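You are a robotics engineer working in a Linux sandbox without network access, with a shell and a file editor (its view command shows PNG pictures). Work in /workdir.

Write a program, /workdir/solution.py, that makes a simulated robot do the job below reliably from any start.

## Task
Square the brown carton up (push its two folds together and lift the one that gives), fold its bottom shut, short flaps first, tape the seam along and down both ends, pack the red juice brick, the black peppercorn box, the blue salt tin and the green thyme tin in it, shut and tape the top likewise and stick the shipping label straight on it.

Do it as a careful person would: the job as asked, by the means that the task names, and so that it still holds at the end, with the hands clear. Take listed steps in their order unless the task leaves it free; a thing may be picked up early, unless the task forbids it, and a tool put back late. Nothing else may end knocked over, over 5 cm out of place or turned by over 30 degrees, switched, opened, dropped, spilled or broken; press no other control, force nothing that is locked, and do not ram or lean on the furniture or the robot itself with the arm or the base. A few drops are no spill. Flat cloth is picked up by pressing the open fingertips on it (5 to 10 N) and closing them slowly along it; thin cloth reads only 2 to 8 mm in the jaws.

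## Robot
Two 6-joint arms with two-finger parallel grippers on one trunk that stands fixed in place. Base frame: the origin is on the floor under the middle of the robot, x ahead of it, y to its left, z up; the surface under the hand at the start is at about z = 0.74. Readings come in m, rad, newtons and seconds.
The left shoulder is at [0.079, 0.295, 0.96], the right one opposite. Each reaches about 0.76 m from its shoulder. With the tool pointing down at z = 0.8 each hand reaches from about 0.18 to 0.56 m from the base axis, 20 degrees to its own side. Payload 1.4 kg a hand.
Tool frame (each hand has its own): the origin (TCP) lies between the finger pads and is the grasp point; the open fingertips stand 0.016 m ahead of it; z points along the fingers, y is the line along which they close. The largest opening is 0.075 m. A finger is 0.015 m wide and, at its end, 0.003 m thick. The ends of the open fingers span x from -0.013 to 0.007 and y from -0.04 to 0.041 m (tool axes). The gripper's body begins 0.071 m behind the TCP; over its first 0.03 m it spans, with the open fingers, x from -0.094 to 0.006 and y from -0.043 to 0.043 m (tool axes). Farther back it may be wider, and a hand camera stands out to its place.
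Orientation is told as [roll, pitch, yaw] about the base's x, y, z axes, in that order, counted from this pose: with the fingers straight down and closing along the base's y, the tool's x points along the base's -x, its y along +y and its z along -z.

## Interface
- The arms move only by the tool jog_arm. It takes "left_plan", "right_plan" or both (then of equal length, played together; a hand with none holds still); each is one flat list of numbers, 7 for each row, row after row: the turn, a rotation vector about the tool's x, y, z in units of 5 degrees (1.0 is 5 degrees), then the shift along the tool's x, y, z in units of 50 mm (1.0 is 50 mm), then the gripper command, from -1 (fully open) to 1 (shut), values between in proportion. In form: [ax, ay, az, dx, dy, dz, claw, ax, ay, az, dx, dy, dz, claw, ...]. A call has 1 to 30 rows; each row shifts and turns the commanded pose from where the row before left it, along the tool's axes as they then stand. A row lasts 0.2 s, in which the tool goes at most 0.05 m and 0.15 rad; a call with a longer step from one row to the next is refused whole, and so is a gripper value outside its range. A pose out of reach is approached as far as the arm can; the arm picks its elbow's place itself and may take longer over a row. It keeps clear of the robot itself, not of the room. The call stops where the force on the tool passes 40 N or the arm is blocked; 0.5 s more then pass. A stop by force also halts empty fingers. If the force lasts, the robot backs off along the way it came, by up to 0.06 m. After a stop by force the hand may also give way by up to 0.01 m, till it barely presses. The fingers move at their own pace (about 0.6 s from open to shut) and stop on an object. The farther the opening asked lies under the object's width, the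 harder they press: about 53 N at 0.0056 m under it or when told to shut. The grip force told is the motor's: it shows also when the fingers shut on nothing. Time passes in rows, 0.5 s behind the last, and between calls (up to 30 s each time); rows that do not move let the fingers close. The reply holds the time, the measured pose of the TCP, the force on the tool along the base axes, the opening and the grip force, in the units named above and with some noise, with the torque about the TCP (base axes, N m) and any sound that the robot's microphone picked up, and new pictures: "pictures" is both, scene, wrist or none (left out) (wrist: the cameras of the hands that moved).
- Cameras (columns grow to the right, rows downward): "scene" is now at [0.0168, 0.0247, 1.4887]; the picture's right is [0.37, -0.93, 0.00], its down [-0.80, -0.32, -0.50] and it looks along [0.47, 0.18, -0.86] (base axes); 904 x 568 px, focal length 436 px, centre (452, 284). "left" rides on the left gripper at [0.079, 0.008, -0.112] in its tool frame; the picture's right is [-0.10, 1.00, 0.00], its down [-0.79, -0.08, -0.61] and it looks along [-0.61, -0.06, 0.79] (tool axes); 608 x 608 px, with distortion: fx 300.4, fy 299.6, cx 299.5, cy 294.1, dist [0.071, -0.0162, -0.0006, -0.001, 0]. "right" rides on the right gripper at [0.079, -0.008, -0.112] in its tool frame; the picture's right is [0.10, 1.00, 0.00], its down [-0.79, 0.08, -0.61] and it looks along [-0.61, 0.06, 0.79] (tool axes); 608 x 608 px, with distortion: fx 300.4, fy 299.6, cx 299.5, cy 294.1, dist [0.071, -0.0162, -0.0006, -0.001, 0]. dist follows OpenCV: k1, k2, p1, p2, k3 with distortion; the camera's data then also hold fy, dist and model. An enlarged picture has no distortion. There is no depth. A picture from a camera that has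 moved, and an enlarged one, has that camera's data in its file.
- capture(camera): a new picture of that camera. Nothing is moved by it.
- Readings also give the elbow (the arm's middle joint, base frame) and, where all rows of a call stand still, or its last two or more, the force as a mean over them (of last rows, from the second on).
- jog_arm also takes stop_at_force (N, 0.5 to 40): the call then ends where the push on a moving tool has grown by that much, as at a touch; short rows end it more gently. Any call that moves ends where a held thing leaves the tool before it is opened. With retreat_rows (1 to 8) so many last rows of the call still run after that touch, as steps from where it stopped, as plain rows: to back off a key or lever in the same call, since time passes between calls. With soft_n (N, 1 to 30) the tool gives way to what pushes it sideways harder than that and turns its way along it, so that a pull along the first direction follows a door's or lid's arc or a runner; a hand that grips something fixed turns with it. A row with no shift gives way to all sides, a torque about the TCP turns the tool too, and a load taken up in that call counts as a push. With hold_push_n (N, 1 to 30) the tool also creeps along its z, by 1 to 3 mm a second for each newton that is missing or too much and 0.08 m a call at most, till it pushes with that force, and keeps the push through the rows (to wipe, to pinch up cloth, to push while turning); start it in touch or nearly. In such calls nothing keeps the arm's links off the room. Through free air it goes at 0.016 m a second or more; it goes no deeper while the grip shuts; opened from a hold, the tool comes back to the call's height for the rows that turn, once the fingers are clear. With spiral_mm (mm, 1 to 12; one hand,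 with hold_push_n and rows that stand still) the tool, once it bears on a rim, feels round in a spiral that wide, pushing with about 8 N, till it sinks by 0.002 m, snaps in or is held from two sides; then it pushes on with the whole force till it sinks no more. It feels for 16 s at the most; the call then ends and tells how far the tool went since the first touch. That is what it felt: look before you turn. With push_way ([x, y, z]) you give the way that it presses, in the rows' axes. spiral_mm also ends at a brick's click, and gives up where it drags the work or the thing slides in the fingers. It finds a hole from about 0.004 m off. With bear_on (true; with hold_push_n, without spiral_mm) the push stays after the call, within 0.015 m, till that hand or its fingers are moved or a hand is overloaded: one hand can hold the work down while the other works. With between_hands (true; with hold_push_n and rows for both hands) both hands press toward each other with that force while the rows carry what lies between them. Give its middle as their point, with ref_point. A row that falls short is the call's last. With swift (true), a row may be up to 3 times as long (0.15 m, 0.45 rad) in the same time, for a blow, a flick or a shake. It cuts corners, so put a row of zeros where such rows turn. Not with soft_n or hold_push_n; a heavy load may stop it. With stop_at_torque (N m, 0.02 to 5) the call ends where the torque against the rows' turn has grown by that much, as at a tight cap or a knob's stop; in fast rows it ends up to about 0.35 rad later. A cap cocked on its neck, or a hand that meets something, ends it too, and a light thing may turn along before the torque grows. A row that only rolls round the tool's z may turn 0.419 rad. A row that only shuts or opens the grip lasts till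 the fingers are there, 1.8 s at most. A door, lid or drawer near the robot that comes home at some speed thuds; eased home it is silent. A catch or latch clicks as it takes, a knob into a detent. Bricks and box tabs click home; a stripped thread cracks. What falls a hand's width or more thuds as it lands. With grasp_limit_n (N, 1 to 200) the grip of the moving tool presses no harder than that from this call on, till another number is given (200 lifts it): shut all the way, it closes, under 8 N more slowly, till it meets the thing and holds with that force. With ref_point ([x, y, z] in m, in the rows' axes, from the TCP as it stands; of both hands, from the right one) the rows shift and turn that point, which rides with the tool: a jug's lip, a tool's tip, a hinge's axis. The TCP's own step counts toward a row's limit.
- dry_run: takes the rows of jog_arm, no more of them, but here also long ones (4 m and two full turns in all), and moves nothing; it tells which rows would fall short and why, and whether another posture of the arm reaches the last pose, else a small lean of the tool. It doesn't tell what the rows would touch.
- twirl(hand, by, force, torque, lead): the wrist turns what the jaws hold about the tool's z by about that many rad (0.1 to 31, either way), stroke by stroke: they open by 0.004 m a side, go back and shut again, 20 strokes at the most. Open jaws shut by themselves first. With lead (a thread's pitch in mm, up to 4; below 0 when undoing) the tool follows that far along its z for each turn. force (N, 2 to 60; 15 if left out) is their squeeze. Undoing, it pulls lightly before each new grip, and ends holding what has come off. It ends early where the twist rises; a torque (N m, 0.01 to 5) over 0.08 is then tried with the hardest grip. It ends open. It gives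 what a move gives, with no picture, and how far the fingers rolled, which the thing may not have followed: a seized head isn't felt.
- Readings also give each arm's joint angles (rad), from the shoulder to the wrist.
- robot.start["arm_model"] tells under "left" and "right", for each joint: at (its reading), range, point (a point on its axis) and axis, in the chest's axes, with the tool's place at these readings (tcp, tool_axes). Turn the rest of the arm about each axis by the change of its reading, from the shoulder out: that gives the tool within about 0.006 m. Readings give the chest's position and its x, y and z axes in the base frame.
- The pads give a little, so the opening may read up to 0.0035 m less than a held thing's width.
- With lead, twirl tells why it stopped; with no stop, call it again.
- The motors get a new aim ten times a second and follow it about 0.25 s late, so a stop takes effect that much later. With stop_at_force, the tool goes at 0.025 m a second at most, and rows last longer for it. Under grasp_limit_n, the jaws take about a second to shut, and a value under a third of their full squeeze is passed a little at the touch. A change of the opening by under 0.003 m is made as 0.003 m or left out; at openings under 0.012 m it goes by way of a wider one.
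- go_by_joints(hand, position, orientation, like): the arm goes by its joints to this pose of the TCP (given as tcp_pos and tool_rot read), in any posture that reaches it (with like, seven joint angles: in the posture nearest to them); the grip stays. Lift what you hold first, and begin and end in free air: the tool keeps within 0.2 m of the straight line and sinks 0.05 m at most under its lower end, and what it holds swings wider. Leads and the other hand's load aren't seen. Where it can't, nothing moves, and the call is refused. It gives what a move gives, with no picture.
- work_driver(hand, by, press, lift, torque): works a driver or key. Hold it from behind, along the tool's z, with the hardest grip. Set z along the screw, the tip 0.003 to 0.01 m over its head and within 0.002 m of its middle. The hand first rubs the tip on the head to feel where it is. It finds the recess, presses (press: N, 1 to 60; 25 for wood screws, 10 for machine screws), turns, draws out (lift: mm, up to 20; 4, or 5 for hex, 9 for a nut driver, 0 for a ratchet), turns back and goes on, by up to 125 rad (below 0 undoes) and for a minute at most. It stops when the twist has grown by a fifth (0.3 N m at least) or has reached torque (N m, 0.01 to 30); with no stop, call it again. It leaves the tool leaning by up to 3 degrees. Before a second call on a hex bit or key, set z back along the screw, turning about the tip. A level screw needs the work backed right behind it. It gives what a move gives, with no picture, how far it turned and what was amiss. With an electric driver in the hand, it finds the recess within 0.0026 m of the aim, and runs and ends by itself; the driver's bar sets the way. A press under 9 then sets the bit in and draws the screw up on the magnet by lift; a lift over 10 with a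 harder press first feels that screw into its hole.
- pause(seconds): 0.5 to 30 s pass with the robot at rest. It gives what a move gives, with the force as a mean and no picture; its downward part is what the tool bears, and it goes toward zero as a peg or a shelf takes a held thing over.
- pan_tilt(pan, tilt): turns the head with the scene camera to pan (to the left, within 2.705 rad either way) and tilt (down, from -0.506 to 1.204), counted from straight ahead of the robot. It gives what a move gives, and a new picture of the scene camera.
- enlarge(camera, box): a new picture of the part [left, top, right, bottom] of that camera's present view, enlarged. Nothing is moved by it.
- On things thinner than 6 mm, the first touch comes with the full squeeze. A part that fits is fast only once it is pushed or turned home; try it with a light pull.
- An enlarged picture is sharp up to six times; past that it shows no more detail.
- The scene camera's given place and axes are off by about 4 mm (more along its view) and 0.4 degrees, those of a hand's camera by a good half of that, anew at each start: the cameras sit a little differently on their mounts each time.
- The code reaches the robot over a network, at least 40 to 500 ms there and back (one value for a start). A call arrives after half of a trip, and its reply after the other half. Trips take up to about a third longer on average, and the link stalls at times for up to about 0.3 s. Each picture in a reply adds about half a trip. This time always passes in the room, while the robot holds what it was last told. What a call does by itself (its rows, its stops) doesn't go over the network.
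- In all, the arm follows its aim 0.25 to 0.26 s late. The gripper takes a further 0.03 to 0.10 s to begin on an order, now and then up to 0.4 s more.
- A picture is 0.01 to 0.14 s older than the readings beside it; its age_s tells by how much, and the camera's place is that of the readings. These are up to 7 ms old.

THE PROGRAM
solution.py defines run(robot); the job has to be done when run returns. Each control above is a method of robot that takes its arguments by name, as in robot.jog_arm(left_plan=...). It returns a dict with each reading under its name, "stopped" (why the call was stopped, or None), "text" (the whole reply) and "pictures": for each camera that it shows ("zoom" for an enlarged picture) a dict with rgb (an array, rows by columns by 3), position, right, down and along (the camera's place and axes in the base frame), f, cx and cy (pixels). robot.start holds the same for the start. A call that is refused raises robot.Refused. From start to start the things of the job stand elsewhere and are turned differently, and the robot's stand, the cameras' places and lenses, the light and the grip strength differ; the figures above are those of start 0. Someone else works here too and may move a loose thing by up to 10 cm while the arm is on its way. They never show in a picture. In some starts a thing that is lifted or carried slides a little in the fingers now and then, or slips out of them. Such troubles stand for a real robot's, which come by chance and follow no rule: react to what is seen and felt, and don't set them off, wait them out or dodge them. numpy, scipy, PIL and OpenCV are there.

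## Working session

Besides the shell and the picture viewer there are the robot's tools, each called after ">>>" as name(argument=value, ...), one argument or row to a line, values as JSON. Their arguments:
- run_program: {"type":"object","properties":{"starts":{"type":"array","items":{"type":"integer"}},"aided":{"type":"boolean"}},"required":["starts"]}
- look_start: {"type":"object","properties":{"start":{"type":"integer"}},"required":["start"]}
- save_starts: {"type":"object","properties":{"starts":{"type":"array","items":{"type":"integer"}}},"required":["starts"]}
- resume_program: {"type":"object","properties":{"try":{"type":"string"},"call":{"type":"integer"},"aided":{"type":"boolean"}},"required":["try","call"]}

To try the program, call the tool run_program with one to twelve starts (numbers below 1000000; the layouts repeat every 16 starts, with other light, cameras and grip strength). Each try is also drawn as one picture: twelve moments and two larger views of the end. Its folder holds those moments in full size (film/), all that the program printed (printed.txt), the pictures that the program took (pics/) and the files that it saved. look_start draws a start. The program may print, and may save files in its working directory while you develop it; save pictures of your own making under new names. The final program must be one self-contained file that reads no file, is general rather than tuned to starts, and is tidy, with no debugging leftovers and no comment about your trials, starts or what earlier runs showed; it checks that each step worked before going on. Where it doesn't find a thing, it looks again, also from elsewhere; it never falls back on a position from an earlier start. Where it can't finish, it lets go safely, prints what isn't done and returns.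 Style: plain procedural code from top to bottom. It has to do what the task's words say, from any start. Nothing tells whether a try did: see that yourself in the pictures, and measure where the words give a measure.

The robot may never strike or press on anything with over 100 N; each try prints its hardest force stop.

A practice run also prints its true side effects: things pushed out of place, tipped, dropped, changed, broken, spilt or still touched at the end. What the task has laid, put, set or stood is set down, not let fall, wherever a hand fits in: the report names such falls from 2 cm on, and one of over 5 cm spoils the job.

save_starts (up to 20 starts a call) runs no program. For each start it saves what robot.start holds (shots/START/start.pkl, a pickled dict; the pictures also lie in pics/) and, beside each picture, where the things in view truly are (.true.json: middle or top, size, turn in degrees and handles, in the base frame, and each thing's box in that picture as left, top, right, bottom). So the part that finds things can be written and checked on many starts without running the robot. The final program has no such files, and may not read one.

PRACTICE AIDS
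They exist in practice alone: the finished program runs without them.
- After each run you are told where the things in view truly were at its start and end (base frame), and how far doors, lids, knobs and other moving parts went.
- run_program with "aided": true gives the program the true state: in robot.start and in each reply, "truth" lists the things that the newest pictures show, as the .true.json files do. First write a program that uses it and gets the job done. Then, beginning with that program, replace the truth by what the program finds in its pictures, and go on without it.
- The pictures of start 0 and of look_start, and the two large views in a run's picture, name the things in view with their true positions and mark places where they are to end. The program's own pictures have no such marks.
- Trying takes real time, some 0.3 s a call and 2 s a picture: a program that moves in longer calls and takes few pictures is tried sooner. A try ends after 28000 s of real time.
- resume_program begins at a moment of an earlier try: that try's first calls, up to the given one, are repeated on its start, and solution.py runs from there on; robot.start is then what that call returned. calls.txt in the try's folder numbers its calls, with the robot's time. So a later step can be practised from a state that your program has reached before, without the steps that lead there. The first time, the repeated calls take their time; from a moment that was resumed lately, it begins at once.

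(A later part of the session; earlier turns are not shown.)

>>> run_program(
  starts=[0,1,2,3,4,5,6,7],
  aided=true,
)

```text
start 0: the program ran to its end; ended at 27 s after 17 calls; force stops 0; side effects: none; picture: runs/079_start0/film.png
truly, at the start (base frame, m): brown carton middle [0.449, -0.025, 0.742], turned -124.0 degrees; red juice brick middle [0.367, 0.168, 0.758], turned -97.0 degrees; brown carton inside top [0.41, 0.001, 0.818], turned -124.0 degrees; black peppercorn box middle [0.488, 0.368, 0.755], turned 29.0 degrees; blue salt tin middle [0.378, 0.344, 0.76], turned 135.0 degrees; green thyme tin middle [0.45, 0.18, 0.759], turned -50.0 degrees; shipping label middle [0.592, 0.208, 0.815], turned -95.0 degrees; brown carton back bottom flap middle [0.289, -0.098, 0.751], turned to 0.0 degrees (shut 90.0, open 0.0); brown carton back wall middle [0.365, -0.149, 0.751], turned to 178.0 degrees (shut 90.0, open 0.0); brown carton right bottom flap middle [0.276, -0.125, 0.744], turned to -0.0 degrees (shut 90.0, open 0.0); brown carton front bottom flap middle [0.373, 0.026, 0.742], turned to 0.0 degrees (shut 90.0, open 0.0); brown carton left bottom flap middle [0.394, 0.049, 0.748], turned to 0.0 degrees (shut 90.0, open 0.0); brown carton back top flap middle [0.441, -0.2, 0.751], turned to 0.0 degrees (shut 90.0, open 0.0); brown carton left wall middle [0.466, 0.0, 0.748], turned to 2.0 degrees (shut 90.0, open 0.0); brown carton front top flap middle [0.525, -0.076, 0.742], turned to 0.0 degrees (shut 90.0, open 0.0); brown carton left top flap middle [0.538, -0.049, 0.748], turned to 0.0 degrees (shut 90.0, open 0.0)
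truly, at the end (base frame, m): brown carton middle [0.449, -0.025, 0.742], turned -124.0 degrees; red juice brick middle [0.367, 0.168, 0.758], turned -97.0 degrees; brown carton inside top [0.41, 0.001, 0.818], turned -124.0 degrees; black peppercorn box middle [0.488, 0.368, 0.755], turned 29.0 degrees; blue salt tin middle [0.378, 0.344, 0.76], turned 135.0 degrees; green thyme tin middle [0.45, 0.18, 0.759], turned -50.0 degrees; shipping label middle [0.592, 0.208, 0.815], turned -95.0 degrees
truly, parts that move: brown carton back bottom flap turns from 90 (shut) to 0 (open) degrees: 0 at the start, 0 to 0 on the way, 0 at the end; brown carton back wall turns from 90 (shut) to 0 (open) degrees: 178 at the start, 178 to 178 on the way, 178 at the end; brown carton right bottom flap turns from 90 (shut) to 0 (open) degrees: -0 at the start, -0 to -0 on the way, -0 at the end; brown carton front bottom flap turns from 90 (shut) to 0 (open) degrees: 0 at the start, 0 to 0 on the way, 0 at the end; brown carton left bottom flap turns from 90 (shut) to 0 (open) degrees: 0 at the start, 0 to 0 on the way, 0 at the end; brown carton back top flap turns from 90 (shut) to 0 (open) degrees: 0 at the start, 0 to 0 on the way, 0 at the end; brown carton left wall turns from 90 (shut) to 0 (open) degrees: 2 at the start, 2 to 2 on the way, 2 at the end; brown carton front top flap turns from 90 (shut) to 0 (open) degrees: 0 at the start, 0 to 0 on the way, 0 at the end

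start 1: the program ran to its end; ended at 23 s after 17 calls; force stops 0; side effects: none; picture: runs/079_start1/film.png
truly, at the start (base frame, m): brown carton middle [0.413, 0.04, 0.742], turned -105.0 degrees; red juice brick middle [0.348, 0.387, 0.758], turned 56.0 degrees; brown carton inside top [0.368, 0.052, 0.818], turned -105.0 degrees; black peppercorn box middle [0.453, 0.229, 0.755], turned -18.0 degrees; blue salt tin middle [0.536, 0.399, 0.76], turned -25.0 degrees; green thyme tin middle [0.343, 0.261, 0.759], turned 39.0 degrees; shipping label middle [0.557, 0.246, 0.815], turned -96.0 degrees; brown carton back bottom flap middle [0.286, -0.081, 0.751], turned to 0.0 degrees (shut 90.0, open 0.0); brown carton front bottom flap middle [0.325, 0.064, 0.742], turned to 0.0 degrees (shut 90.0, open 0.0); brown carton left bottom flap middle [0.337, 0.092, 0.748], turned to 0.0 degrees (shut 90.0, open 0.0); brown carton back wall middle [0.375, -0.105, 0.751], turned to 178.0 degrees (shut 90.0, open 0.0); brown carton left wall middle [0.421, 0.069, 0.748], turned to 2.0 degrees (shut 90.0, open 0.0); brown carton back top flap middle [0.463, -0.128, 0.751], turned to 0.0 degrees (shut 90.0, open 0.0); brown carton front top flap middle [0.502, 0.017, 0.742], turned to 0.0 degrees (shut 90.0, open 0.0); brown carton left top flap middle [0.506, 0.047, 0.748], turned to 0.0 degrees (shut 90.0, open 0.0); label feeder middle [0.583, 0.243, 0.777], turned -96.0 degrees
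truly, at the end (base frame, m): brown carton middle [0.413, 0.04, 0.742], turned -105.0 degrees; red juice brick middle [0.348, 0.387, 0.758], turned 56.0 degrees; brown carton inside top [0.368, 0.052, 0.818], turned -105.0 degrees; black peppercorn box middle [0.453, 0.229, 0.755], turned -18.0 degrees; blue salt tin middle [0.536, 0.399, 0.76], turned -25.0 degrees; green thyme tin middle [0.343, 0.261, 0.759], turned 39.0 degrees; shipping label middle [0.557, 0.246, 0.815], turned -96.0 degrees
truly, parts that move: brown carton back bottom flap turns from 90 (shut) to 0 (open) degrees: 0 at the start, 0 to 0 on the way, 0 at the end; brown carton front bottom flap turns from 90 (shut) to 0 (open) degrees: 0 at the start, 0 to 0 on the way, 0 at the end; brown carton left bottom flap turns from 90 (shut) to 0 (open) degrees: 0 at the start, 0 to 0 on the way, 0 at the end; brown carton back wall turns from 90 (shut) to 0 (open) degrees: 178 at the start, 178 to 178 on the way, 178 at the end; brown carton left wall turns from 90 (shut) to 0 (open) degrees: 2 at the start, 2 to 2 on the way, 2 at the end; brown carton back top flap turns from 90 (shut) to 0 (open) degrees: 0 at the start, 0 to 0 on the way, 0 at the end; brown carton front top flap turns from 90 (shut) to 0 (open) degrees: 0 at the start, 0 to 0 on the way, 0 at the end; brown carton left top flap turns from 90 (shut) to 0 (open) degrees: 0 at the start, 0 to 0 on the way, 0 at the end

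start 2: the program ran to its end; ended at 24 s after 17 calls; force stops 0; side effects: none; picture: runs/079_start2/film.png
truly, at the start (base frame, m): brown carton middle [0.368, -0.245, 0.742], turned -166.0 degrees; red juice brick middle [0.421, -0.031, 0.758], turned -65.0 degrees; brown carton inside top [0.357, -0.199, 0.818], turned -166.0 degrees; black peppercorn box middle [0.576, -0.089, 0.755], turned -54.0 degrees; blue salt tin middle [0.504, -0.121, 0.76], turned 34.0 degrees; green thyme tin middle [0.653, -0.038, 0.759], turned 104.0 degrees; shipping label middle [0.627, -0.218, 0.815], turned -128.0 degrees; brown carton left wall middle [0.397, -0.238, 0.748], turned to 2.0 degrees (shut 90.0, open 0.0); brown carton left top flap middle [0.417, -0.323, 0.748], turned to 0.0 degrees (shut 90.0, open 0.0); brown carton front top flap middle [0.389, -0.334, 0.742], turned to 0.0 degrees (shut 90.0, open 0.0); brown carton back wall middle [0.222, -0.28, 0.751], turned to 178.0 degrees (shut 90.0, open 0.0); brown carton left bottom flap middle [0.376, -0.153, 0.748], turned to 0.0 degrees (shut 90.0, open 0.0); brown carton front bottom flap middle [0.346, -0.156, 0.742], turned to 0.0 degrees (shut 90.0, open 0.0); brown carton back top flap middle [0.243, -0.369, 0.751], turned to 0.0 degrees (shut 90.0, open 0.0); brown carton back bottom flap middle [0.2, -0.191, 0.751], turned to 0.0 degrees (shut 90.0, open 0.0); label feeder middle [0.647, -0.234, 0.777], turned -128.0 degrees
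truly, at the end (base frame, m): brown carton middle [0.368, -0.245, 0.742], turned -166.0 degrees; red juice brick middle [0.421, -0.031, 0.758], turned -65.0 degrees; brown carton inside top [0.357, -0.199, 0.818], turned -166.0 degrees; black peppercorn box middle [0.576, -0.089, 0.755], turned -54.0 degrees; blue salt tin middle [0.504, -0.121, 0.76], turned 34.0 degrees; green thyme tin middle [0.653, -0.038, 0.759], turned 104.0 degrees; shipping label middle [0.627, -0.218, 0.815], turned -128.0 degrees; brown carton back wall middle [0.222, -0.28, 0.751], turned to 178.0 degrees (shut 90.0, open 0.0); brown carton back top flap middle [0.243, -0.369, 0.751], turned to 0.0 degrees (shut 90.0, open 0.0)
truly, parts that move: brown carton left wall turns from 90 (shut) to 0 (open) degrees: 2 at the start, 2 to 2 on the way, 2 at the end; brown carton left top flap turns from 90 (shut) to 0 (open) degrees: 0 at the start, 0 to 0 on the way, 0 at the end; brown carton front top flap turns from 90 (shut) to 0 (open) degrees: 0 at the start, 0 to 0 on the way, 0 at the end; brown carton back wall turns from 90 (shut) to 0 (open) degrees: 178 at the start, 178 to 178 on the way, 178 at the end; brown carton left bottom flap turns from 90 (shut) to 0 (open) degrees: 0 at the start, 0 to 0 on the way, 0 at the end; brown carton front bottom flap turns from 90 (shut) to 0 (open) degrees: 0 at the start, 0 to 0 on the way, 0 at the end; brown carton back top flap turns from 90 (shut) to 0 (open) degrees: 0 at the start, 0 to 0 on the way, 0 at the end; brown carton back bottom flap turns from 90 (shut) to 0 (open) degrees: 0 at the start, 0 to 0 on the way, 0 at the end

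start 3: the program ran to its end; ended at 26 s after 17 calls; force stops 0; side effects: none; picture: runs/079_start3/film.png
truly, at the start (base frame, m): brown carton middle [0.394, -0.03, 0.742], turned 7.0 degrees; red juice brick middle [0.422, 0.218, 0.758], turned 29.0 degrees; brown carton inside top [0.399, -0.077, 0.818], turned 7.0 degrees; black peppercorn box middle [0.312, 0.229, 0.755], turned -145.0 degrees; blue salt tin middle [0.492, 0.33, 0.76], turned -139.0 degrees; green thyme tin middle [0.337, 0.319, 0.759], turned -91.0 degrees; shipping label middle [0.535, 0.188, 0.815], turned -89.0 degrees; brown carton left wall middle [0.364, -0.034, 0.748], turned to 2.0 degrees (shut 90.0, open 0.0); brown carton left bottom flap middle [0.374, -0.121, 0.748], turned to 0.0 degrees (shut 90.0, open 0.0); brown carton front bottom flap middle [0.404, -0.121, 0.742], turned to 0.0 degrees (shut 90.0, open 0.0); brown carton left top flap middle [0.354, 0.053, 0.748], turned to 0.0 degrees (shut 90.0, open 0.0); brown carton front top flap middle [0.383, 0.06, 0.742], turned to 0.0 degrees (shut 90.0, open 0.0); brown carton back wall middle [0.543, -0.013, 0.751], turned to 178.0 degrees (shut 90.0, open 0.0); brown carton back bottom flap middle [0.553, -0.104, 0.751], turned to 0.0 degrees (shut 90.0, open 0.0); red tape gun middle [0.455, -0.279, 0.769], turned 5.0 degrees; brown carton back top flap middle [0.532, 0.078, 0.751], turned to 0.0 degrees (shut 90.0, open 0.0)
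truly, at the end (base frame, m): brown carton middle [0.394, -0.03, 0.742], turned 7.0 degrees; red juice brick middle [0.422, 0.218, 0.758], turned 29.0 degrees; brown carton inside top [0.399, -0.077, 0.818], turned 7.0 degrees; black peppercorn box middle [0.312, 0.229, 0.755], turned -145.0 degrees; blue salt tin middle [0.492, 0.33, 0.76], turned -139.0 degrees; green thyme tin middle [0.337, 0.319, 0.759], turned -91.0 degrees; shipping label middle [0.535, 0.188, 0.815], turned -89.0 degrees
truly, parts that move: brown carton left wall turns from 90 (shut) to 0 (open) degrees: 2 at the start, 2 to 2 on the way, 2 at the end; brown carton left bottom flap turns from 90 (shut) to 0 (open) degrees: 0 at the start, 0 to 0 on the way, 0 at the end; brown carton front bottom flap turns from 90 (shut) to 0 (open) degrees: 0 at the start, 0 to 0 on the way, 0 at the end; brown carton left top flap turns from 90 (shut) to 0 (open) degrees: 0 at the start, 0 to 0 on the way, 0 at the end; brown carton front top flap turns from 90 (shut) to 0 (open) degrees: 0 at the start, 0 to 0 on the way, 0 at the end; brown carton back wall turns from 90 (shut) to 0 (open) degrees: 178 at the start, 178 to 178 on the way, 178 at the end; brown carton back bottom flap turns from 90 (shut) to 0 (open) degrees: 0 at the start, 0 to 0 on the way, 0 at the end; brown carton back top flap turns from 90 (shut) to 0 (open) degrees: 0 at the start, 0 to 0 on the way, 0 at the end

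start 4: the program ran to its end; ended at 32 s after 17 calls; force stops 0; side effects: none; picture: runs/079_start4/film.png
truly, at the start (base frame, m): brown carton middle [0.459, 0.059, 0.742], turned -111.0 degrees; red juice brick middle [0.337, 0.388, 0.758], turned 155.0 degrees; brown carton inside top [0.415, 0.075, 0.818], turned -111.0 degrees; black peppercorn box middle [0.408, 0.307, 0.755], turned 179.0 degrees; blue salt tin middle [0.515, 0.23, 0.76], turned -92.0 degrees; green thyme tin middle [0.543, 0.374, 0.759], turned 81.0 degrees; shipping label middle [0.619, 0.225, 0.815], turned -108.0 degrees; brown carton back bottom flap middle [0.32, -0.049, 0.751], turned to 0.0 degrees (shut 90.0, open 0.0); brown carton back wall middle [0.406, -0.081, 0.751], turned to 178.0 degrees (shut 90.0, open 0.0); brown carton front bottom flap middle [0.374, 0.091, 0.742], turned to 0.0 degrees (shut 90.0, open 0.0); brown carton left bottom flap middle [0.389, 0.118, 0.748], turned to 0.0 degrees (shut 90.0, open 0.0); brown carton left wall middle [0.47, 0.087, 0.748], turned to 2.0 degrees (shut 90.0, open 0.0); brown carton back top flap middle [0.491, -0.114, 0.751], turned to 0.0 degrees (shut 90.0, open 0.0); brown carton front top flap middle [0.545, 0.026, 0.742], turned to 0.0 degrees (shut 90.0, open 0.0); brown carton left top flap middle [0.552, 0.055, 0.748], turned to 0.0 degrees (shut 90.0, open 0.0); label feeder middle [0.644, 0.217, 0.777], turned -108.0 degrees
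truly, at the end (base frame, m): brown carton middle [0.459, 0.059, 0.742], turned -111.0 degrees; red juice brick middle [0.337, 0.388, 0.758], turned 155.0 degrees; brown carton inside top [0.415, 0.075, 0.818], turned -111.0 degrees; black peppercorn box middle [0.408, 0.307, 0.755], turned 179.0 degrees; blue salt tin middle [0.515, 0.23, 0.76], turned -92.0 degrees; green thyme tin middle [0.543, 0.374, 0.759], turned 81.0 degrees; shipping label middle [0.619, 0.225, 0.815], turned -108.0 degrees
truly, parts that move: brown carton back bottom flap turns from 90 (shut) to 0 (open) degrees: 0 at the start, 0 to 0 on the way, 0 at the end; brown carton back wall turns from 90 (shut) to 0 (open) degrees: 178 at the start, 178 to 178 on the way, 178 at the end; brown carton front bottom flap turns from 90 (shut) to 0 (open) degrees: 0 at the start, 0 to 0 on the way, 0 at the end; brown carton left bottom flap turns from 90 (shut) to 0 (open) degrees: 0 at the start, 0 to 0 on the way, 0 at the end; brown carton left wall turns from 90 (shut) to 0 (open) degrees: 2 at the start, 2 to 2 on the way, 2 at the end; brown carton back top flap turns from 90 (shut) to 0 (open) degrees: 0 at the start, 0 to 0 on the way, 0 at the end; brown carton front top flap turns from 90 (shut) to 0 (open) degrees: 0 at the start, 0 to 0 on the way, 0 at the end; brown carton left top flap turns from 90 (shut) to 0 (open) degrees: 0 at the start, 0 to 0 on the way, 0 at the end

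start 5: the program ran to its end; ended at 24 s after 17 calls; force stops 0; side effects: none; picture: runs/079_start5/film.png
truly, at the start (base frame, m): brown carton middle [0.355, 0.0, 0.742], turned -90.0 degrees; red juice brick middle [0.269, 0.156, 0.758], turned -179.0 degrees; brown carton inside top [0.308, 0.0, 0.818], turned -90.0 degrees; black peppercorn box middle [0.411, 0.278, 0.755], turned 103.0 degrees; blue salt tin middle [0.408, 0.142, 0.76], turned 12.0 degrees; green thyme tin middle [0.258, 0.366, 0.759], turned -17.0 degrees; shipping label middle [0.5, 0.2, 0.815], turned -90.0 degrees; brown carton front bottom flap middle [0.264, 0.0, 0.742], turned to 0.0 degrees (shut 90.0, open 0.0); brown carton left bottom flap middle [0.268, 0.03, 0.748], turned to 0.0 degrees (shut 90.0, open 0.0); brown carton back bottom flap middle [0.264, -0.15, 0.751], turned to 0.0 degrees (shut 90.0, open 0.0); brown carton left wall middle [0.355, 0.03, 0.748], turned to 2.0 degrees (shut 90.0, open 0.0); brown carton back wall middle [0.355, -0.15, 0.751], turned to 178.0 degrees (shut 90.0, open 0.0); brown carton left top flap middle [0.442, 0.03, 0.748], turned to 0.0 degrees (shut 90.0, open 0.0); brown carton front top flap middle [0.446, 0.0, 0.742], turned to 0.0 degrees (shut 90.0, open 0.0); brown carton back top flap middle [0.446, -0.15, 0.751], turned to 0.0 degrees (shut 90.0, open 0.0); label feeder middle [0.526, 0.2, 0.777], turned -90.0 degrees
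truly, at the end (base frame, m): brown carton middle [0.355, 0.0, 0.742], turned -90.0 degrees; red juice brick middle [0.269, 0.156, 0.758], turned -179.0 degrees; brown carton inside top [0.308, 0.0, 0.818], turned -90.0 degrees; black peppercorn box middle [0.411, 0.278, 0.755], turned 103.0 degrees; blue salt tin middle [0.408, 0.142, 0.76], turned 12.0 degrees; green thyme tin middle [0.258, 0.366, 0.759], turned -17.0 degrees; shipping label middle [0.5, 0.2, 0.815], turned -90.0 degrees
truly, parts that move: brown carton front bottom flap turns from 90 (shut) to 0 (open) degrees: 0 at the start, 0 to 0 on the way, 0 at the end; brown carton left bottom flap turns from 90 (shut) to 0 (open) degrees: 0 at the start, 0 to 0 on the way, 0 at the end; brown carton back bottom flap turns from 90 (shut) to 0 (open) degrees: 0 at the start, 0 to 0 on the way, 0 at the end; brown carton left wall turns from 90 (shut) to 0 (open) degrees: 2 at the start, 2 to 2 on the way, 2 at the end; brown carton back wall turns from 90 (shut) to 0 (open) degrees: 178 at the start, 178 to 178 on the way, 178 at the end; brown carton left top flap turns from 90 (shut) to 0 (open) degrees: 0 at the start, 0 to 0 on the way, 0 at the end; brown carton front top flap turns from 90 (shut) to 0 (open) degrees: 0 at the start, 0 to 0 on the way, 0 at the end; brown carton back top flap turns from 90 (shut) to 0 (open) degrees: 0 at the start, 0 to 0 on the way, 0 at the end

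start 6: the program ran to its end; ended at 27 s after 17 calls; force stops 0; side effects: none; picture: runs/079_start6/film.png
truly, at the start (base frame, m): brown carton middle [0.505, 0.1, 0.742], turned -90.0 degrees; red juice brick middle [0.398, 0.269, 0.758], turned 2.0 degrees; brown carton inside top [0.458, 0.1, 0.818], turned -90.0 degrees; black peppercorn box middle [0.41, 0.37, 0.755], turned 0.0 degrees; blue salt tin middle [0.594, 0.443, 0.76], turned -133.0 degrees; green thyme tin middle [0.488, 0.39, 0.759], turned -179.0 degrees; shipping label middle [0.65, 0.3, 0.815], turned -90.0 degrees; brown carton back bottom flap middle [0.414, -0.05, 0.751], turned to 0.0 degrees (shut 90.0, open 0.0); brown carton front bottom flap middle [0.414, 0.1, 0.742], turned to 0.0 degrees (shut 90.0, open 0.0); brown carton left bottom flap middle [0.418, 0.13, 0.748], turned to 0.0 degrees (shut 90.0, open 0.0); brown carton right bottom flap middle [0.418, -0.08, 0.744], turned to -0.0 degrees (shut 90.0, open 0.0); brown carton back wall middle [0.505, -0.05, 0.751], turned to 178.0 degrees (shut 90.0, open 0.0); brown carton left wall middle [0.505, 0.13, 0.748], turned to 2.0 degrees (shut 90.0, open 0.0); brown carton back top flap middle [0.596, -0.05, 0.751], turned to 0.0 degrees (shut 90.0, open 0.0); brown carton left top flap middle [0.592, 0.13, 0.748], turned to 0.0 degrees (shut 90.0, open 0.0); brown carton front top flap middle [0.596, 0.1, 0.742], turned to 0.0 degrees (shut 90.0, open 0.0)
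truly, at the end (base frame, m): brown carton middle [0.505, 0.1, 0.742], turned -90.0 degrees; red juice brick middle [0.398, 0.269, 0.758], turned 2.0 degrees; brown carton inside top [0.458, 0.1, 0.818], turned -90.0 degrees; black peppercorn box middle [0.41, 0.37, 0.755], turned 0.0 degrees; blue salt tin middle [0.594, 0.443, 0.76], turned -133.0 degrees; green thyme tin middle [0.488, 0.39, 0.759], turned -179.0 degrees; shipping label middle [0.65, 0.3, 0.815], turned -90.0 degrees
truly, parts that move: brown carton back bottom flap turns from 90 (shut) to 0 (open) degrees: 0 at the start, 0 to 0 on the way, 0 at the end; brown carton front bottom flap turns from 90 (shut) to 0 (open) degrees: 0 at the start, 0 to 0 on the way, 0 at the end; brown carton left bottom flap turns from 90 (shut) to 0 (open) degrees: 0 at the start, 0 to 0 on the way, 0 at the end; brown carton right bottom flap turns from 90 (shut) to 0 (open) degrees: -0 at the start, -0 to -0 on the way, -0 at the end; brown carton back wall turns from 90 (shut) to 0 (open) degrees: 178 at the start, 178 to 178 on the way, 178 at the end; brown carton left wall turns from 90 (shut) to 0 (open) degrees: 2 at the start, 2 to 2 on the way, 2 at the end; brown carton back top flap turns from 90 (shut) to 0 (open) degrees: 0 at the start, 0 to 0 on the way, 0 at the end; brown carton left top flap turns from 90 (shut) to 0 (open) degrees: 0 at the start, 0 to 0 on the way, 0 at the end

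start 7: the program ran to its end; ended at 23 s after 17 calls; force stops 0; side effects: none; picture: runs/079_start7/film.png
truly, at the start (base frame, m): brown carton middle [0.391, -0.005, 0.742], turned -87.0 degrees; red juice brick middle [0.306, 0.318, 0.758], turned 68.0 degrees; brown carton inside top [0.344, -0.008, 0.818], turned -87.0 degrees; black peppercorn box middle [0.524, 0.302, 0.755], turned 74.0 degrees; blue salt tin middle [0.318, 0.199, 0.76], turned 167.0 degrees; green thyme tin middle [0.189, 0.181, 0.759], turned -144.0 degrees; shipping label middle [0.549, 0.151, 0.815], turned -92.0 degrees; brown carton left bottom flap middle [0.302, 0.021, 0.748], turned to 0.0 degrees (shut 90.0, open 0.0); brown carton front bottom flap middle [0.3, -0.01, 0.742], turned to 0.0 degrees (shut 90.0, open 0.0); brown carton left wall middle [0.39, 0.025, 0.748], turned to 2.0 degrees (shut 90.0, open 0.0); brown carton back bottom flap middle [0.307, -0.159, 0.751], turned to 0.0 degrees (shut 90.0, open 0.0); brown carton back wall middle [0.398, -0.155, 0.751], turned to 178.0 degrees (shut 90.0, open 0.0); brown carton left top flap middle [0.477, 0.029, 0.748], turned to 0.0 degrees (shut 90.0, open 0.0); brown carton front top flap middle [0.482, -0.001, 0.742], turned to 0.0 degrees (shut 90.0, open 0.0); brown carton back top flap middle [0.489, -0.151, 0.751], turned to 0.0 degrees (shut 90.0, open 0.0); label feeder middle [0.575, 0.15, 0.777], turned -92.0 degrees
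truly, at the end (base frame, m): brown carton middle [0.391, -0.005, 0.742], turned -87.0 degrees; red juice brick middle [0.306, 0.318, 0.758], turned 68.0 degrees; brown carton inside top [0.344, -0.008, 0.818], turned -87.0 degrees; black peppercorn box middle [0.524, 0.302, 0.755], turned 74.0 degrees; blue salt tin middle [0.318, 0.199, 0.76], turned 167.0 degrees; green thyme tin middle [0.189, 0.181, 0.759], turned -144.0 degrees; shipping label middle [0.549, 0.151, 0.815], turned -92.0 degrees
truly, parts that move: brown carton left bottom flap turns from 90 (shut) to 0 (open) degrees: 0 at the start, 0 to 0 on the way, 0 at the end; brown carton front bottom flap turns from 90 (shut) to 0 (open) degrees: 0 at the start, 0 to 0 on the way, 0 at the end; brown carton left wall turns from 90 (shut) to 0 (open) degrees: 2 at the start, 2 to 2 on the way, 2 at the end; brown carton back bottom flap turns from 90 (shut) to 0 (open) degrees: 0 at the start, 0 to 0 on the way, 0 at the end; brown carton back wall turns from 90 (shut) to 0 (open) degrees: 178 at the start, 178 to 178 on the way, 178 at the end; brown carton left top flap turns from 90 (shut) to 0 (open) degrees: 0 at the start, 0 to 0 on the way, 0 at the end; brown carton front top flap turns from 90 (shut) to 0 (open) degrees: 0 at the start, 0 to 0 on the way, 0 at the end; brown carton back top flap turns from 90 (shut) to 0 (open) degrees: 0 at the start, 0 to 0 on the way, 0 at the end
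```

```bash
cd /workdir; for i in 0 1 2 3 4 5 6 7; do echo $i $(stat -c %y runs/079_start$i/log.txt runs/079_start$i/film.png | cut -c12-19) $(grep -v '^#' runs/079_start$i/log.txt | tr '\n' '|' | sed 's/  */ /g'); done
```

```text
0 02:52:18 00:00:00 found carton 0.57 [ 0.44 -0.027 0.74 ] -34.2 ('err', array([-9., -2., -2.]), np.float64(89.8))|head 0.86 [ 0.09 -0.33 -0.02] [ 1.2 -6.2 3.8]| found carton [ 0.449 -0.024 0.74 ] -34.0 ('err', array([-0., 1., -2.]), np.float64(90.0))|
1 02:52:25 00:00:00 found carton 0.85 [0.422 0.035 0.74 ] -15.5 ('err', array([ 9., -5., -2.]), np.float64(89.5))|head 0.83 [-0.41 -0.21 -0.04] [-1.2 1.4 3.8]| found carton [0.414 0.039 0.74 ] -14.9 ('err', array([ 1., -1., -2.]), np.float64(90.1))|
2 02:52:26 00:00:00 found carton 0.59 [ 0.376 -0.242 0.74 ] -76.3 ('err', array([ 8., 3., -2.]), np.float64(89.7))|head 0.97 [-0.35 0.05 0.2 ] [ 1.8 1.8 -4. ]| found carton [ 0.366 -0.245 0.74 ] -76.4 ('err', array([-2., 0., -2.]), np.float64(89.6))|
3 02:52:28 00:00:00 found carton 0.72 [ 0.401 -0.036 0.74 ] 96.8 ('err', array([ 7., -6., -2.]), np.float64(89.8))|head 0.96 [-0.13 -0.29 0.06] [-1. 5.5 -0.1]| found carton [ 0.392 -0.031 0.74 ] 96.7 ('err', array([-2., -1., -2.]), np.float64(89.7))|
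4 02:52:20 00:00:00 found carton 0.52 [0.474 0.067 0.74 ] -21.3 ('err', array([15., 8., -2.]), np.float64(89.7))|head 0.9 [-0.56 0.42 0.08] [ 1.3 2.2 -2.1]| found carton [0.46 0.058 0.74 ] -21.0 ('err', array([ 1., -1., -2.]), np.float64(90.0))|
5 02:52:17 00:00:00 found carton 0.78 [0.364 0.003 0.74 ] -0.6 ('err', array([ 9., 3., -2.]), np.float64(89.4))|head 0.92 [-0.45 0.14 -0.14] [-0.1 3. 2.5]| found carton [0.353 0.001 0.74 ] -0.0 ('err', array([-2., 1., -2.]), np.float64(90.0))|
6 02:52:19 00:00:00 found carton 1.00 [0.508 0.1 0.74 ] -0.4 ('err', array([ 3., -0., -2.]), np.float64(89.6))|head 0.95 [-0.2 -0.1 -0. ] [ 1.3 -1.6 2.7]| found carton [0.505 0.099 0.74 ] -0.1 ('err', array([-0., -1., -2.]), np.float64(89.9))|
7 02:52:28 00:00:00 found carton 1.00 [ 0.393 -0.003 0.74 ] 2.6 ('err', array([ 2., 2., -2.]), np.float64(89.6))|head 0.95 [-0.04 0.17 0.02] [-1.5 0.5 2.5]| found carton [ 0.391 -0.004 0.74 ] 2.7 ('err', array([ 0., 1., -2.]), np.float64(89.7))|
```

>>> run_program(
  starts=[8,9,12,14],
  aided=true,
)

```text
start 8: the program ran to its end; ended at 24 s after 17 calls; force stops 0; side effects: none; picture: runs/080_start8/film.png
truly, at the start (base frame, m): brown carton middle [0.251, -0.18, 0.742], turned -135.0 degrees; red juice brick middle [0.415, -0.086, 0.758], turned 83.0 degrees; brown carton inside top [0.218, -0.147, 0.818], turned -135.0 degrees; black peppercorn box middle [0.42, 0.15, 0.755], turned -49.0 degrees; blue salt tin middle [0.529, -0.017, 0.76], turned 35.0 degrees; green thyme tin middle [0.366, -0.004, 0.759], turned -91.0 degrees; shipping label middle [0.495, -0.142, 0.815], turned -135.0 degrees; brown carton left bottom flap middle [0.21, -0.097, 0.748], turned to 0.0 degrees (shut 90.0, open 0.0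); brown carton front bottom flap middle [0.186, -0.116, 0.742], turned to 0.0 degrees (shut 90.0, open 0.0); brown carton left top flap middle [0.334, -0.221, 0.748], turned to 0.0 degrees (shut 90.0, open 0.0); brown carton front top flap middle [0.316, -0.245, 0.742], turned to 0.0 degrees (shut 90.0, open 0.0); brown carton left wall middle [0.272, -0.159, 0.748], turned to 2.0 degrees (shut 90.0, open 0.0); brown carton back top flap middle [0.21, -0.351, 0.751], turned to 0.0 degrees (shut 90.0, open 0.0); brown carton back wall middle [0.145, -0.286, 0.751], turned to 178.0 degrees (shut 90.0, open 0.0); label feeder middle [0.513, -0.16, 0.777], turned -135.0 degrees; brown carton back bottom flap middle [0.08, -0.222, 0.751], turned to 0.0 degrees (shut 90.0, open 0.0)
truly, at the end (base frame, m): brown carton middle [0.251, -0.18, 0.742], turned -135.0 degrees; red juice brick middle [0.415, -0.086, 0.758], turned 83.0 degrees; brown carton inside top [0.218, -0.147, 0.818], turned -135.0 degrees; black peppercorn box middle [0.42, 0.15, 0.755], turned -49.0 degrees; blue salt tin middle [0.529, -0.017, 0.76], turned 35.0 degrees; green thyme tin middle [0.366, -0.004, 0.759], turned -91.0 degrees; shipping label middle [0.495, -0.142, 0.815], turned -135.0 degrees; brown carton back top flap middle [0.21, -0.351, 0.751], turned to 0.0 degrees (shut 90.0, open 0.0)
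truly, parts that move: brown carton left bottom flap turns from 90 (shut) to 0 (open) degrees: 0 at the start, 0 to 0 on the way, 0 at the end; brown carton front bottom flap turns from 90 (shut) to 0 (open) degrees: 0 at the start, 0 to 0 on the way, 0 at the end; brown carton left top flap turns from 90 (shut) to 0 (open) degrees: 0 at the start, 0 to 0 on the way, 0 at the end; brown carton front top flap turns from 90 (shut) to 0 (open) degrees: 0 at the start, 0 to 0 on the way, 0 at the end; brown carton left wall turns from 90 (shut) to 0 (open) degrees: 2 at the start, 2 to 2 on the way, 2 at the end; brown carton back top flap turns from 90 (shut) to 0 (open) degrees: 0 at the start, 0 to 0 on the way, 0 at the end; brown carton back wall turns from 90 (shut) to 0 (open) degrees: 178 at the start, 178 to 178 on the way, 178 at the end; brown carton back bottom flap turns from 90 (shut) to 0 (open) degrees: 0 at the start, 0 to 0 on the way, 0 at the end

start 9: the program ran to its end; ended at 30 s after 17 calls; force stops 0; side effects: none; picture: runs/080_start9/film.png
truly, at the start (base frame, m): brown carton middle [0.251, -0.18, 0.742], turned -135.0 degrees; red juice brick middle [0.53, 0.056, 0.758], turned -106.0 degrees; brown carton inside top [0.218, -0.147, 0.818], turned -135.0 degrees; black peppercorn box middle [0.285, 0.013, 0.755], turned 167.0 degrees; blue salt tin middle [0.408, 0.167, 0.76], turned 38.0 degrees; green thyme tin middle [0.431, -0.234, 0.759], turned 127.0 degrees; shipping label middle [0.495, -0.142, 0.815], turned -135.0 degrees; brown carton left top flap middle [0.334, -0.221, 0.748], turned to 0.0 degrees (shut 90.0, open 0.0); brown carton front top flap middle [0.316, -0.245, 0.742], turned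 to 0.0 degrees (shut 90.0, open 0.0); brown carton left bottom flap middle [0.21, -0.097, 0.748], turned to 0.0 degrees (shut 90.0, open 0.0); brown carton left wall middle [0.272, -0.159, 0.748], turned to 2.0 degrees (shut 90.0, open 0.0); brown carton back top flap middle [0.21, -0.351, 0.751], turned to 0.0 degrees (shut 90.0, open 0.0); brown carton front bottom flap middle [0.186, -0.116, 0.742], turned to 0.0 degrees (shut 90.0, open 0.0); label feeder middle [0.513, -0.16, 0.777], turned -135.0 degrees; leaflet middle [0.455, -0.533, 0.873], turned -135.0 degrees; brown carton back wall middle [0.145, -0.286, 0.751], turned to 178.0 degrees (shut 90.0, open 0.0)
truly, at the end (base frame, m): brown carton middle [0.251, -0.18, 0.742], turned -135.0 degrees; red juice brick middle [0.53, 0.056, 0.758], turned -106.0 degrees; brown carton inside top [0.218, -0.147, 0.818], turned -135.0 degrees; black peppercorn box middle [0.285, 0.013, 0.755], turned 167.0 degrees; blue salt tin middle [0.408, 0.167, 0.76], turned 38.0 degrees; green thyme tin middle [0.431, -0.234, 0.759], turned 127.0 degrees; shipping label middle [0.495, -0.142, 0.815], turned -135.0 degrees
truly, parts that move: brown carton left top flap turns from 90 (shut) to 0 (open) degrees: 0 at the start, 0 to 0 on the way, 0 at the end; brown carton front top flap turns from 90 (shut) to 0 (open) degrees: 0 at the start, 0 to 0 on the way, 0 at the end; brown carton left bottom flap turns from 90 (shut) to 0 (open) degrees: 0 at the start, 0 to 0 on the way, 0 at the end; brown carton left wall turns from 90 (shut) to 0 (open) degrees: 2 at the start, 2 to 2 on the way, 2 at the end; brown carton back top flap turns from 90 (shut) to 0 (open) degrees: 0 at the start, 0 to 0 on the way, 0 at the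 end; brown carton front bottom flap turns from 90 (shut) to 0 (open) degrees: 0 at the start, 0 to 0 on the way, 0 at the end; brown carton back wall turns from 90 (shut) to 0 (open) degrees: 178 at the start, 178 to 178 on the way, 178 at the end

start 12: the program ran to its end; ended at 26 s after 17 calls; force stops 0; side effects: none; picture: runs/080_start12/film.png
truly, at the start (base frame, m): red juice brick middle [0.296, 0.224, 0.758], turned -56.0 degrees; brown carton inside top [0.408, 0.065, 0.818], turned -108.0 degrees; black peppercorn box middle [0.304, 0.352, 0.755], turned -86.0 degrees; blue salt tin middle [0.446, 0.219, 0.76], turned 30.0 degrees; green thyme tin middle [0.404, 0.384, 0.759], turned -115.0 degrees; shipping label middle [0.531, 0.364, 0.815], turned -115.0 degrees; brown carton back bottom flap middle [0.318, -0.063, 0.751], turned to 0.0 degrees (shut 90.0, open 0.0); brown carton back wall middle [0.405, -0.092, 0.751], turned to 178.0 degrees (shut 90.0, open 0.0); brown carton front bottom flap middle [0.366, 0.079, 0.742], turned to 0.0 degrees (shut 90.0, open 0.0); brown carton left bottom flap middle [0.379, 0.106, 0.748], turned to 0.0 degrees (shut 90.0, open 0.0); brown carton left wall middle [0.462, 0.079, 0.748], turned to 2.0 degrees (shut 90.0, open 0.0); brown carton back top flap middle [0.492, -0.121, 0.751], turned to 0.0 degrees (shut 90.0, open 0.0); label feeder middle [0.554, 0.353, 0.777], turned -115.0 degrees; brown carton front top flap middle [0.539, 0.021, 0.742], turned to 0.0 degrees (shut 90.0, open 0.0); brown carton left top flap middle [0.545, 0.051, 0.748], turned to 0.0 degrees (shut 90.0, open 0.0); red tape gun middle [0.427, -0.3, 0.769], turned 12.0 degrees
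truly, at the end (base frame, m): brown carton middle [0.452, 0.05, 0.742], turned -108.0 degrees; red juice brick middle [0.296, 0.224, 0.758], turned -56.0 degrees; brown carton inside top [0.408, 0.065, 0.818], turned -108.0 degrees; black peppercorn box middle [0.304, 0.352, 0.755], turned -86.0 degrees; blue salt tin middle [0.446, 0.219, 0.76], turned 30.0 degrees; green thyme tin middle [0.404, 0.384, 0.759], turned -115.0 degrees; shipping label middle [0.531, 0.364, 0.815], turned -115.0 degrees
truly, parts that move: brown carton back bottom flap turns from 90 (shut) to 0 (open) degrees: 0 at the start, 0 to 0 on the way, 0 at the end; brown carton back wall turns from 90 (shut) to 0 (open) degrees: 178 at the start, 178 to 178 on the way, 178 at the end; brown carton front bottom flap turns from 90 (shut) to 0 (open) degrees: 0 at the start, 0 to 0 on the way, 0 at the end; brown carton left bottom flap turns from 90 (shut) to 0 (open) degrees: 0 at the start, 0 to 0 on the way, 0 at the end; brown carton left wall turns from 90 (shut) to 0 (open) degrees: 2 at the start, 2 to 2 on the way, 2 at the end; brown carton back top flap turns from 90 (shut) to 0 (open) degrees: 0 at the start, 0 to 0 on the way, 0 at the end; brown carton front top flap turns from 90 (shut) to 0 (open) degrees: 0 at the start, 0 to 0 on the way, 0 at the end; brown carton left top flap turns from 90 (shut) to 0 (open) degrees: 0 at the start, 0 to 0 on the way, 0 at the end

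start 14: the program ran to its end; ended at 26 s after 17 calls; force stops 0; side effects: none; picture: runs/080_start14/film.png
truly, at the start (base frame, m): brown carton middle [0.507, 0.003, 0.742], turned -91.0 degrees; red juice brick middle [0.379, 0.316, 0.758], turned 0.0 degrees; brown carton inside top [0.46, 0.004, 0.818], turned -91.0 degrees; black peppercorn box middle [0.57, 0.315, 0.755], turned -3.0 degrees; blue salt tin middle [0.445, 0.171, 0.76], turned -84.0 degrees; green thyme tin middle [0.563, 0.219, 0.759], turned -60.0 degrees; shipping label middle [0.651, 0.18, 0.815], turned -87.0 degrees; brown carton front bottom flap middle [0.416, 0.004, 0.742], turned to 0.0 degrees (shut 90.0, open 0.0); brown carton left bottom flap middle [0.42, 0.034, 0.748], turned to 0.0 degrees (shut 90.0, open 0.0); brown carton back bottom flap middle [0.414, -0.146, 0.751], turned to 0.0 degrees (shut 90.0, open 0.0); brown carton left wall middle [0.508, 0.033, 0.748], turned to 2.0 degrees (shut 90.0, open 0.0); brown carton back wall middle [0.506, -0.147, 0.751], turned to 178.0 degrees (shut 90.0, open 0.0); label feeder middle [0.677, 0.181, 0.777], turned -87.0 degrees; brown carton left top flap middle [0.595, 0.032, 0.748], turned to 0.0 degrees (shut 90.0, open 0.0); brown carton front top flap middle [0.599, 0.002, 0.742], turned to 0.0 degrees (shut 90.0, open 0.0); brown carton back top flap middle [0.597, -0.148, 0.751], turned to 0.0 degrees (shut 90.0, open 0.0)
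truly, at the end (base frame, m): brown carton middle [0.507, 0.003, 0.742], turned -91.0 degrees; red juice brick middle [0.379, 0.316, 0.758], turned 0.0 degrees; brown carton inside top [0.46, 0.004, 0.818], turned -91.0 degrees; black peppercorn box middle [0.57, 0.315, 0.755], turned -3.0 degrees; blue salt tin middle [0.445, 0.171, 0.76], turned -84.0 degrees; green thyme tin middle [0.563, 0.219, 0.759], turned -60.0 degrees; shipping label middle [0.651, 0.18, 0.815], turned -87.0 degrees
truly, parts that move: brown carton front bottom flap turns from 90 (shut) to 0 (open) degrees: 0 at the start, 0 to 0 on the way, 0 at the end; brown carton left bottom flap turns from 90 (shut) to 0 (open) degrees: 0 at the start, 0 to 0 on the way, 0 at the end; brown carton back bottom flap turns from 90 (shut) to 0 (open) degrees: 0 at the start, 0 to 0 on the way, 0 at the end; brown carton left wall turns from 90 (shut) to 0 (open) degrees: 2 at the start, 2 to 2 on the way, 2 at the end; brown carton back wall turns from 90 (shut) to 0 (open) degrees: 178 at the start, 178 to 178 on the way, 178 at the end; brown carton left top flap turns from 90 (shut) to 0 (open) degrees: 0 at the start, 0 to 0 on the way, 0 at the end; brown carton front top flap turns from 90 (shut) to 0 (open) degrees: 0 at the start, 0 to 0 on the way, 0 at the end; brown carton back top flap turns from 90 (shut) to 0 (open) degrees: 0 at the start, 0 to 0 on the way, 0 at the end
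```

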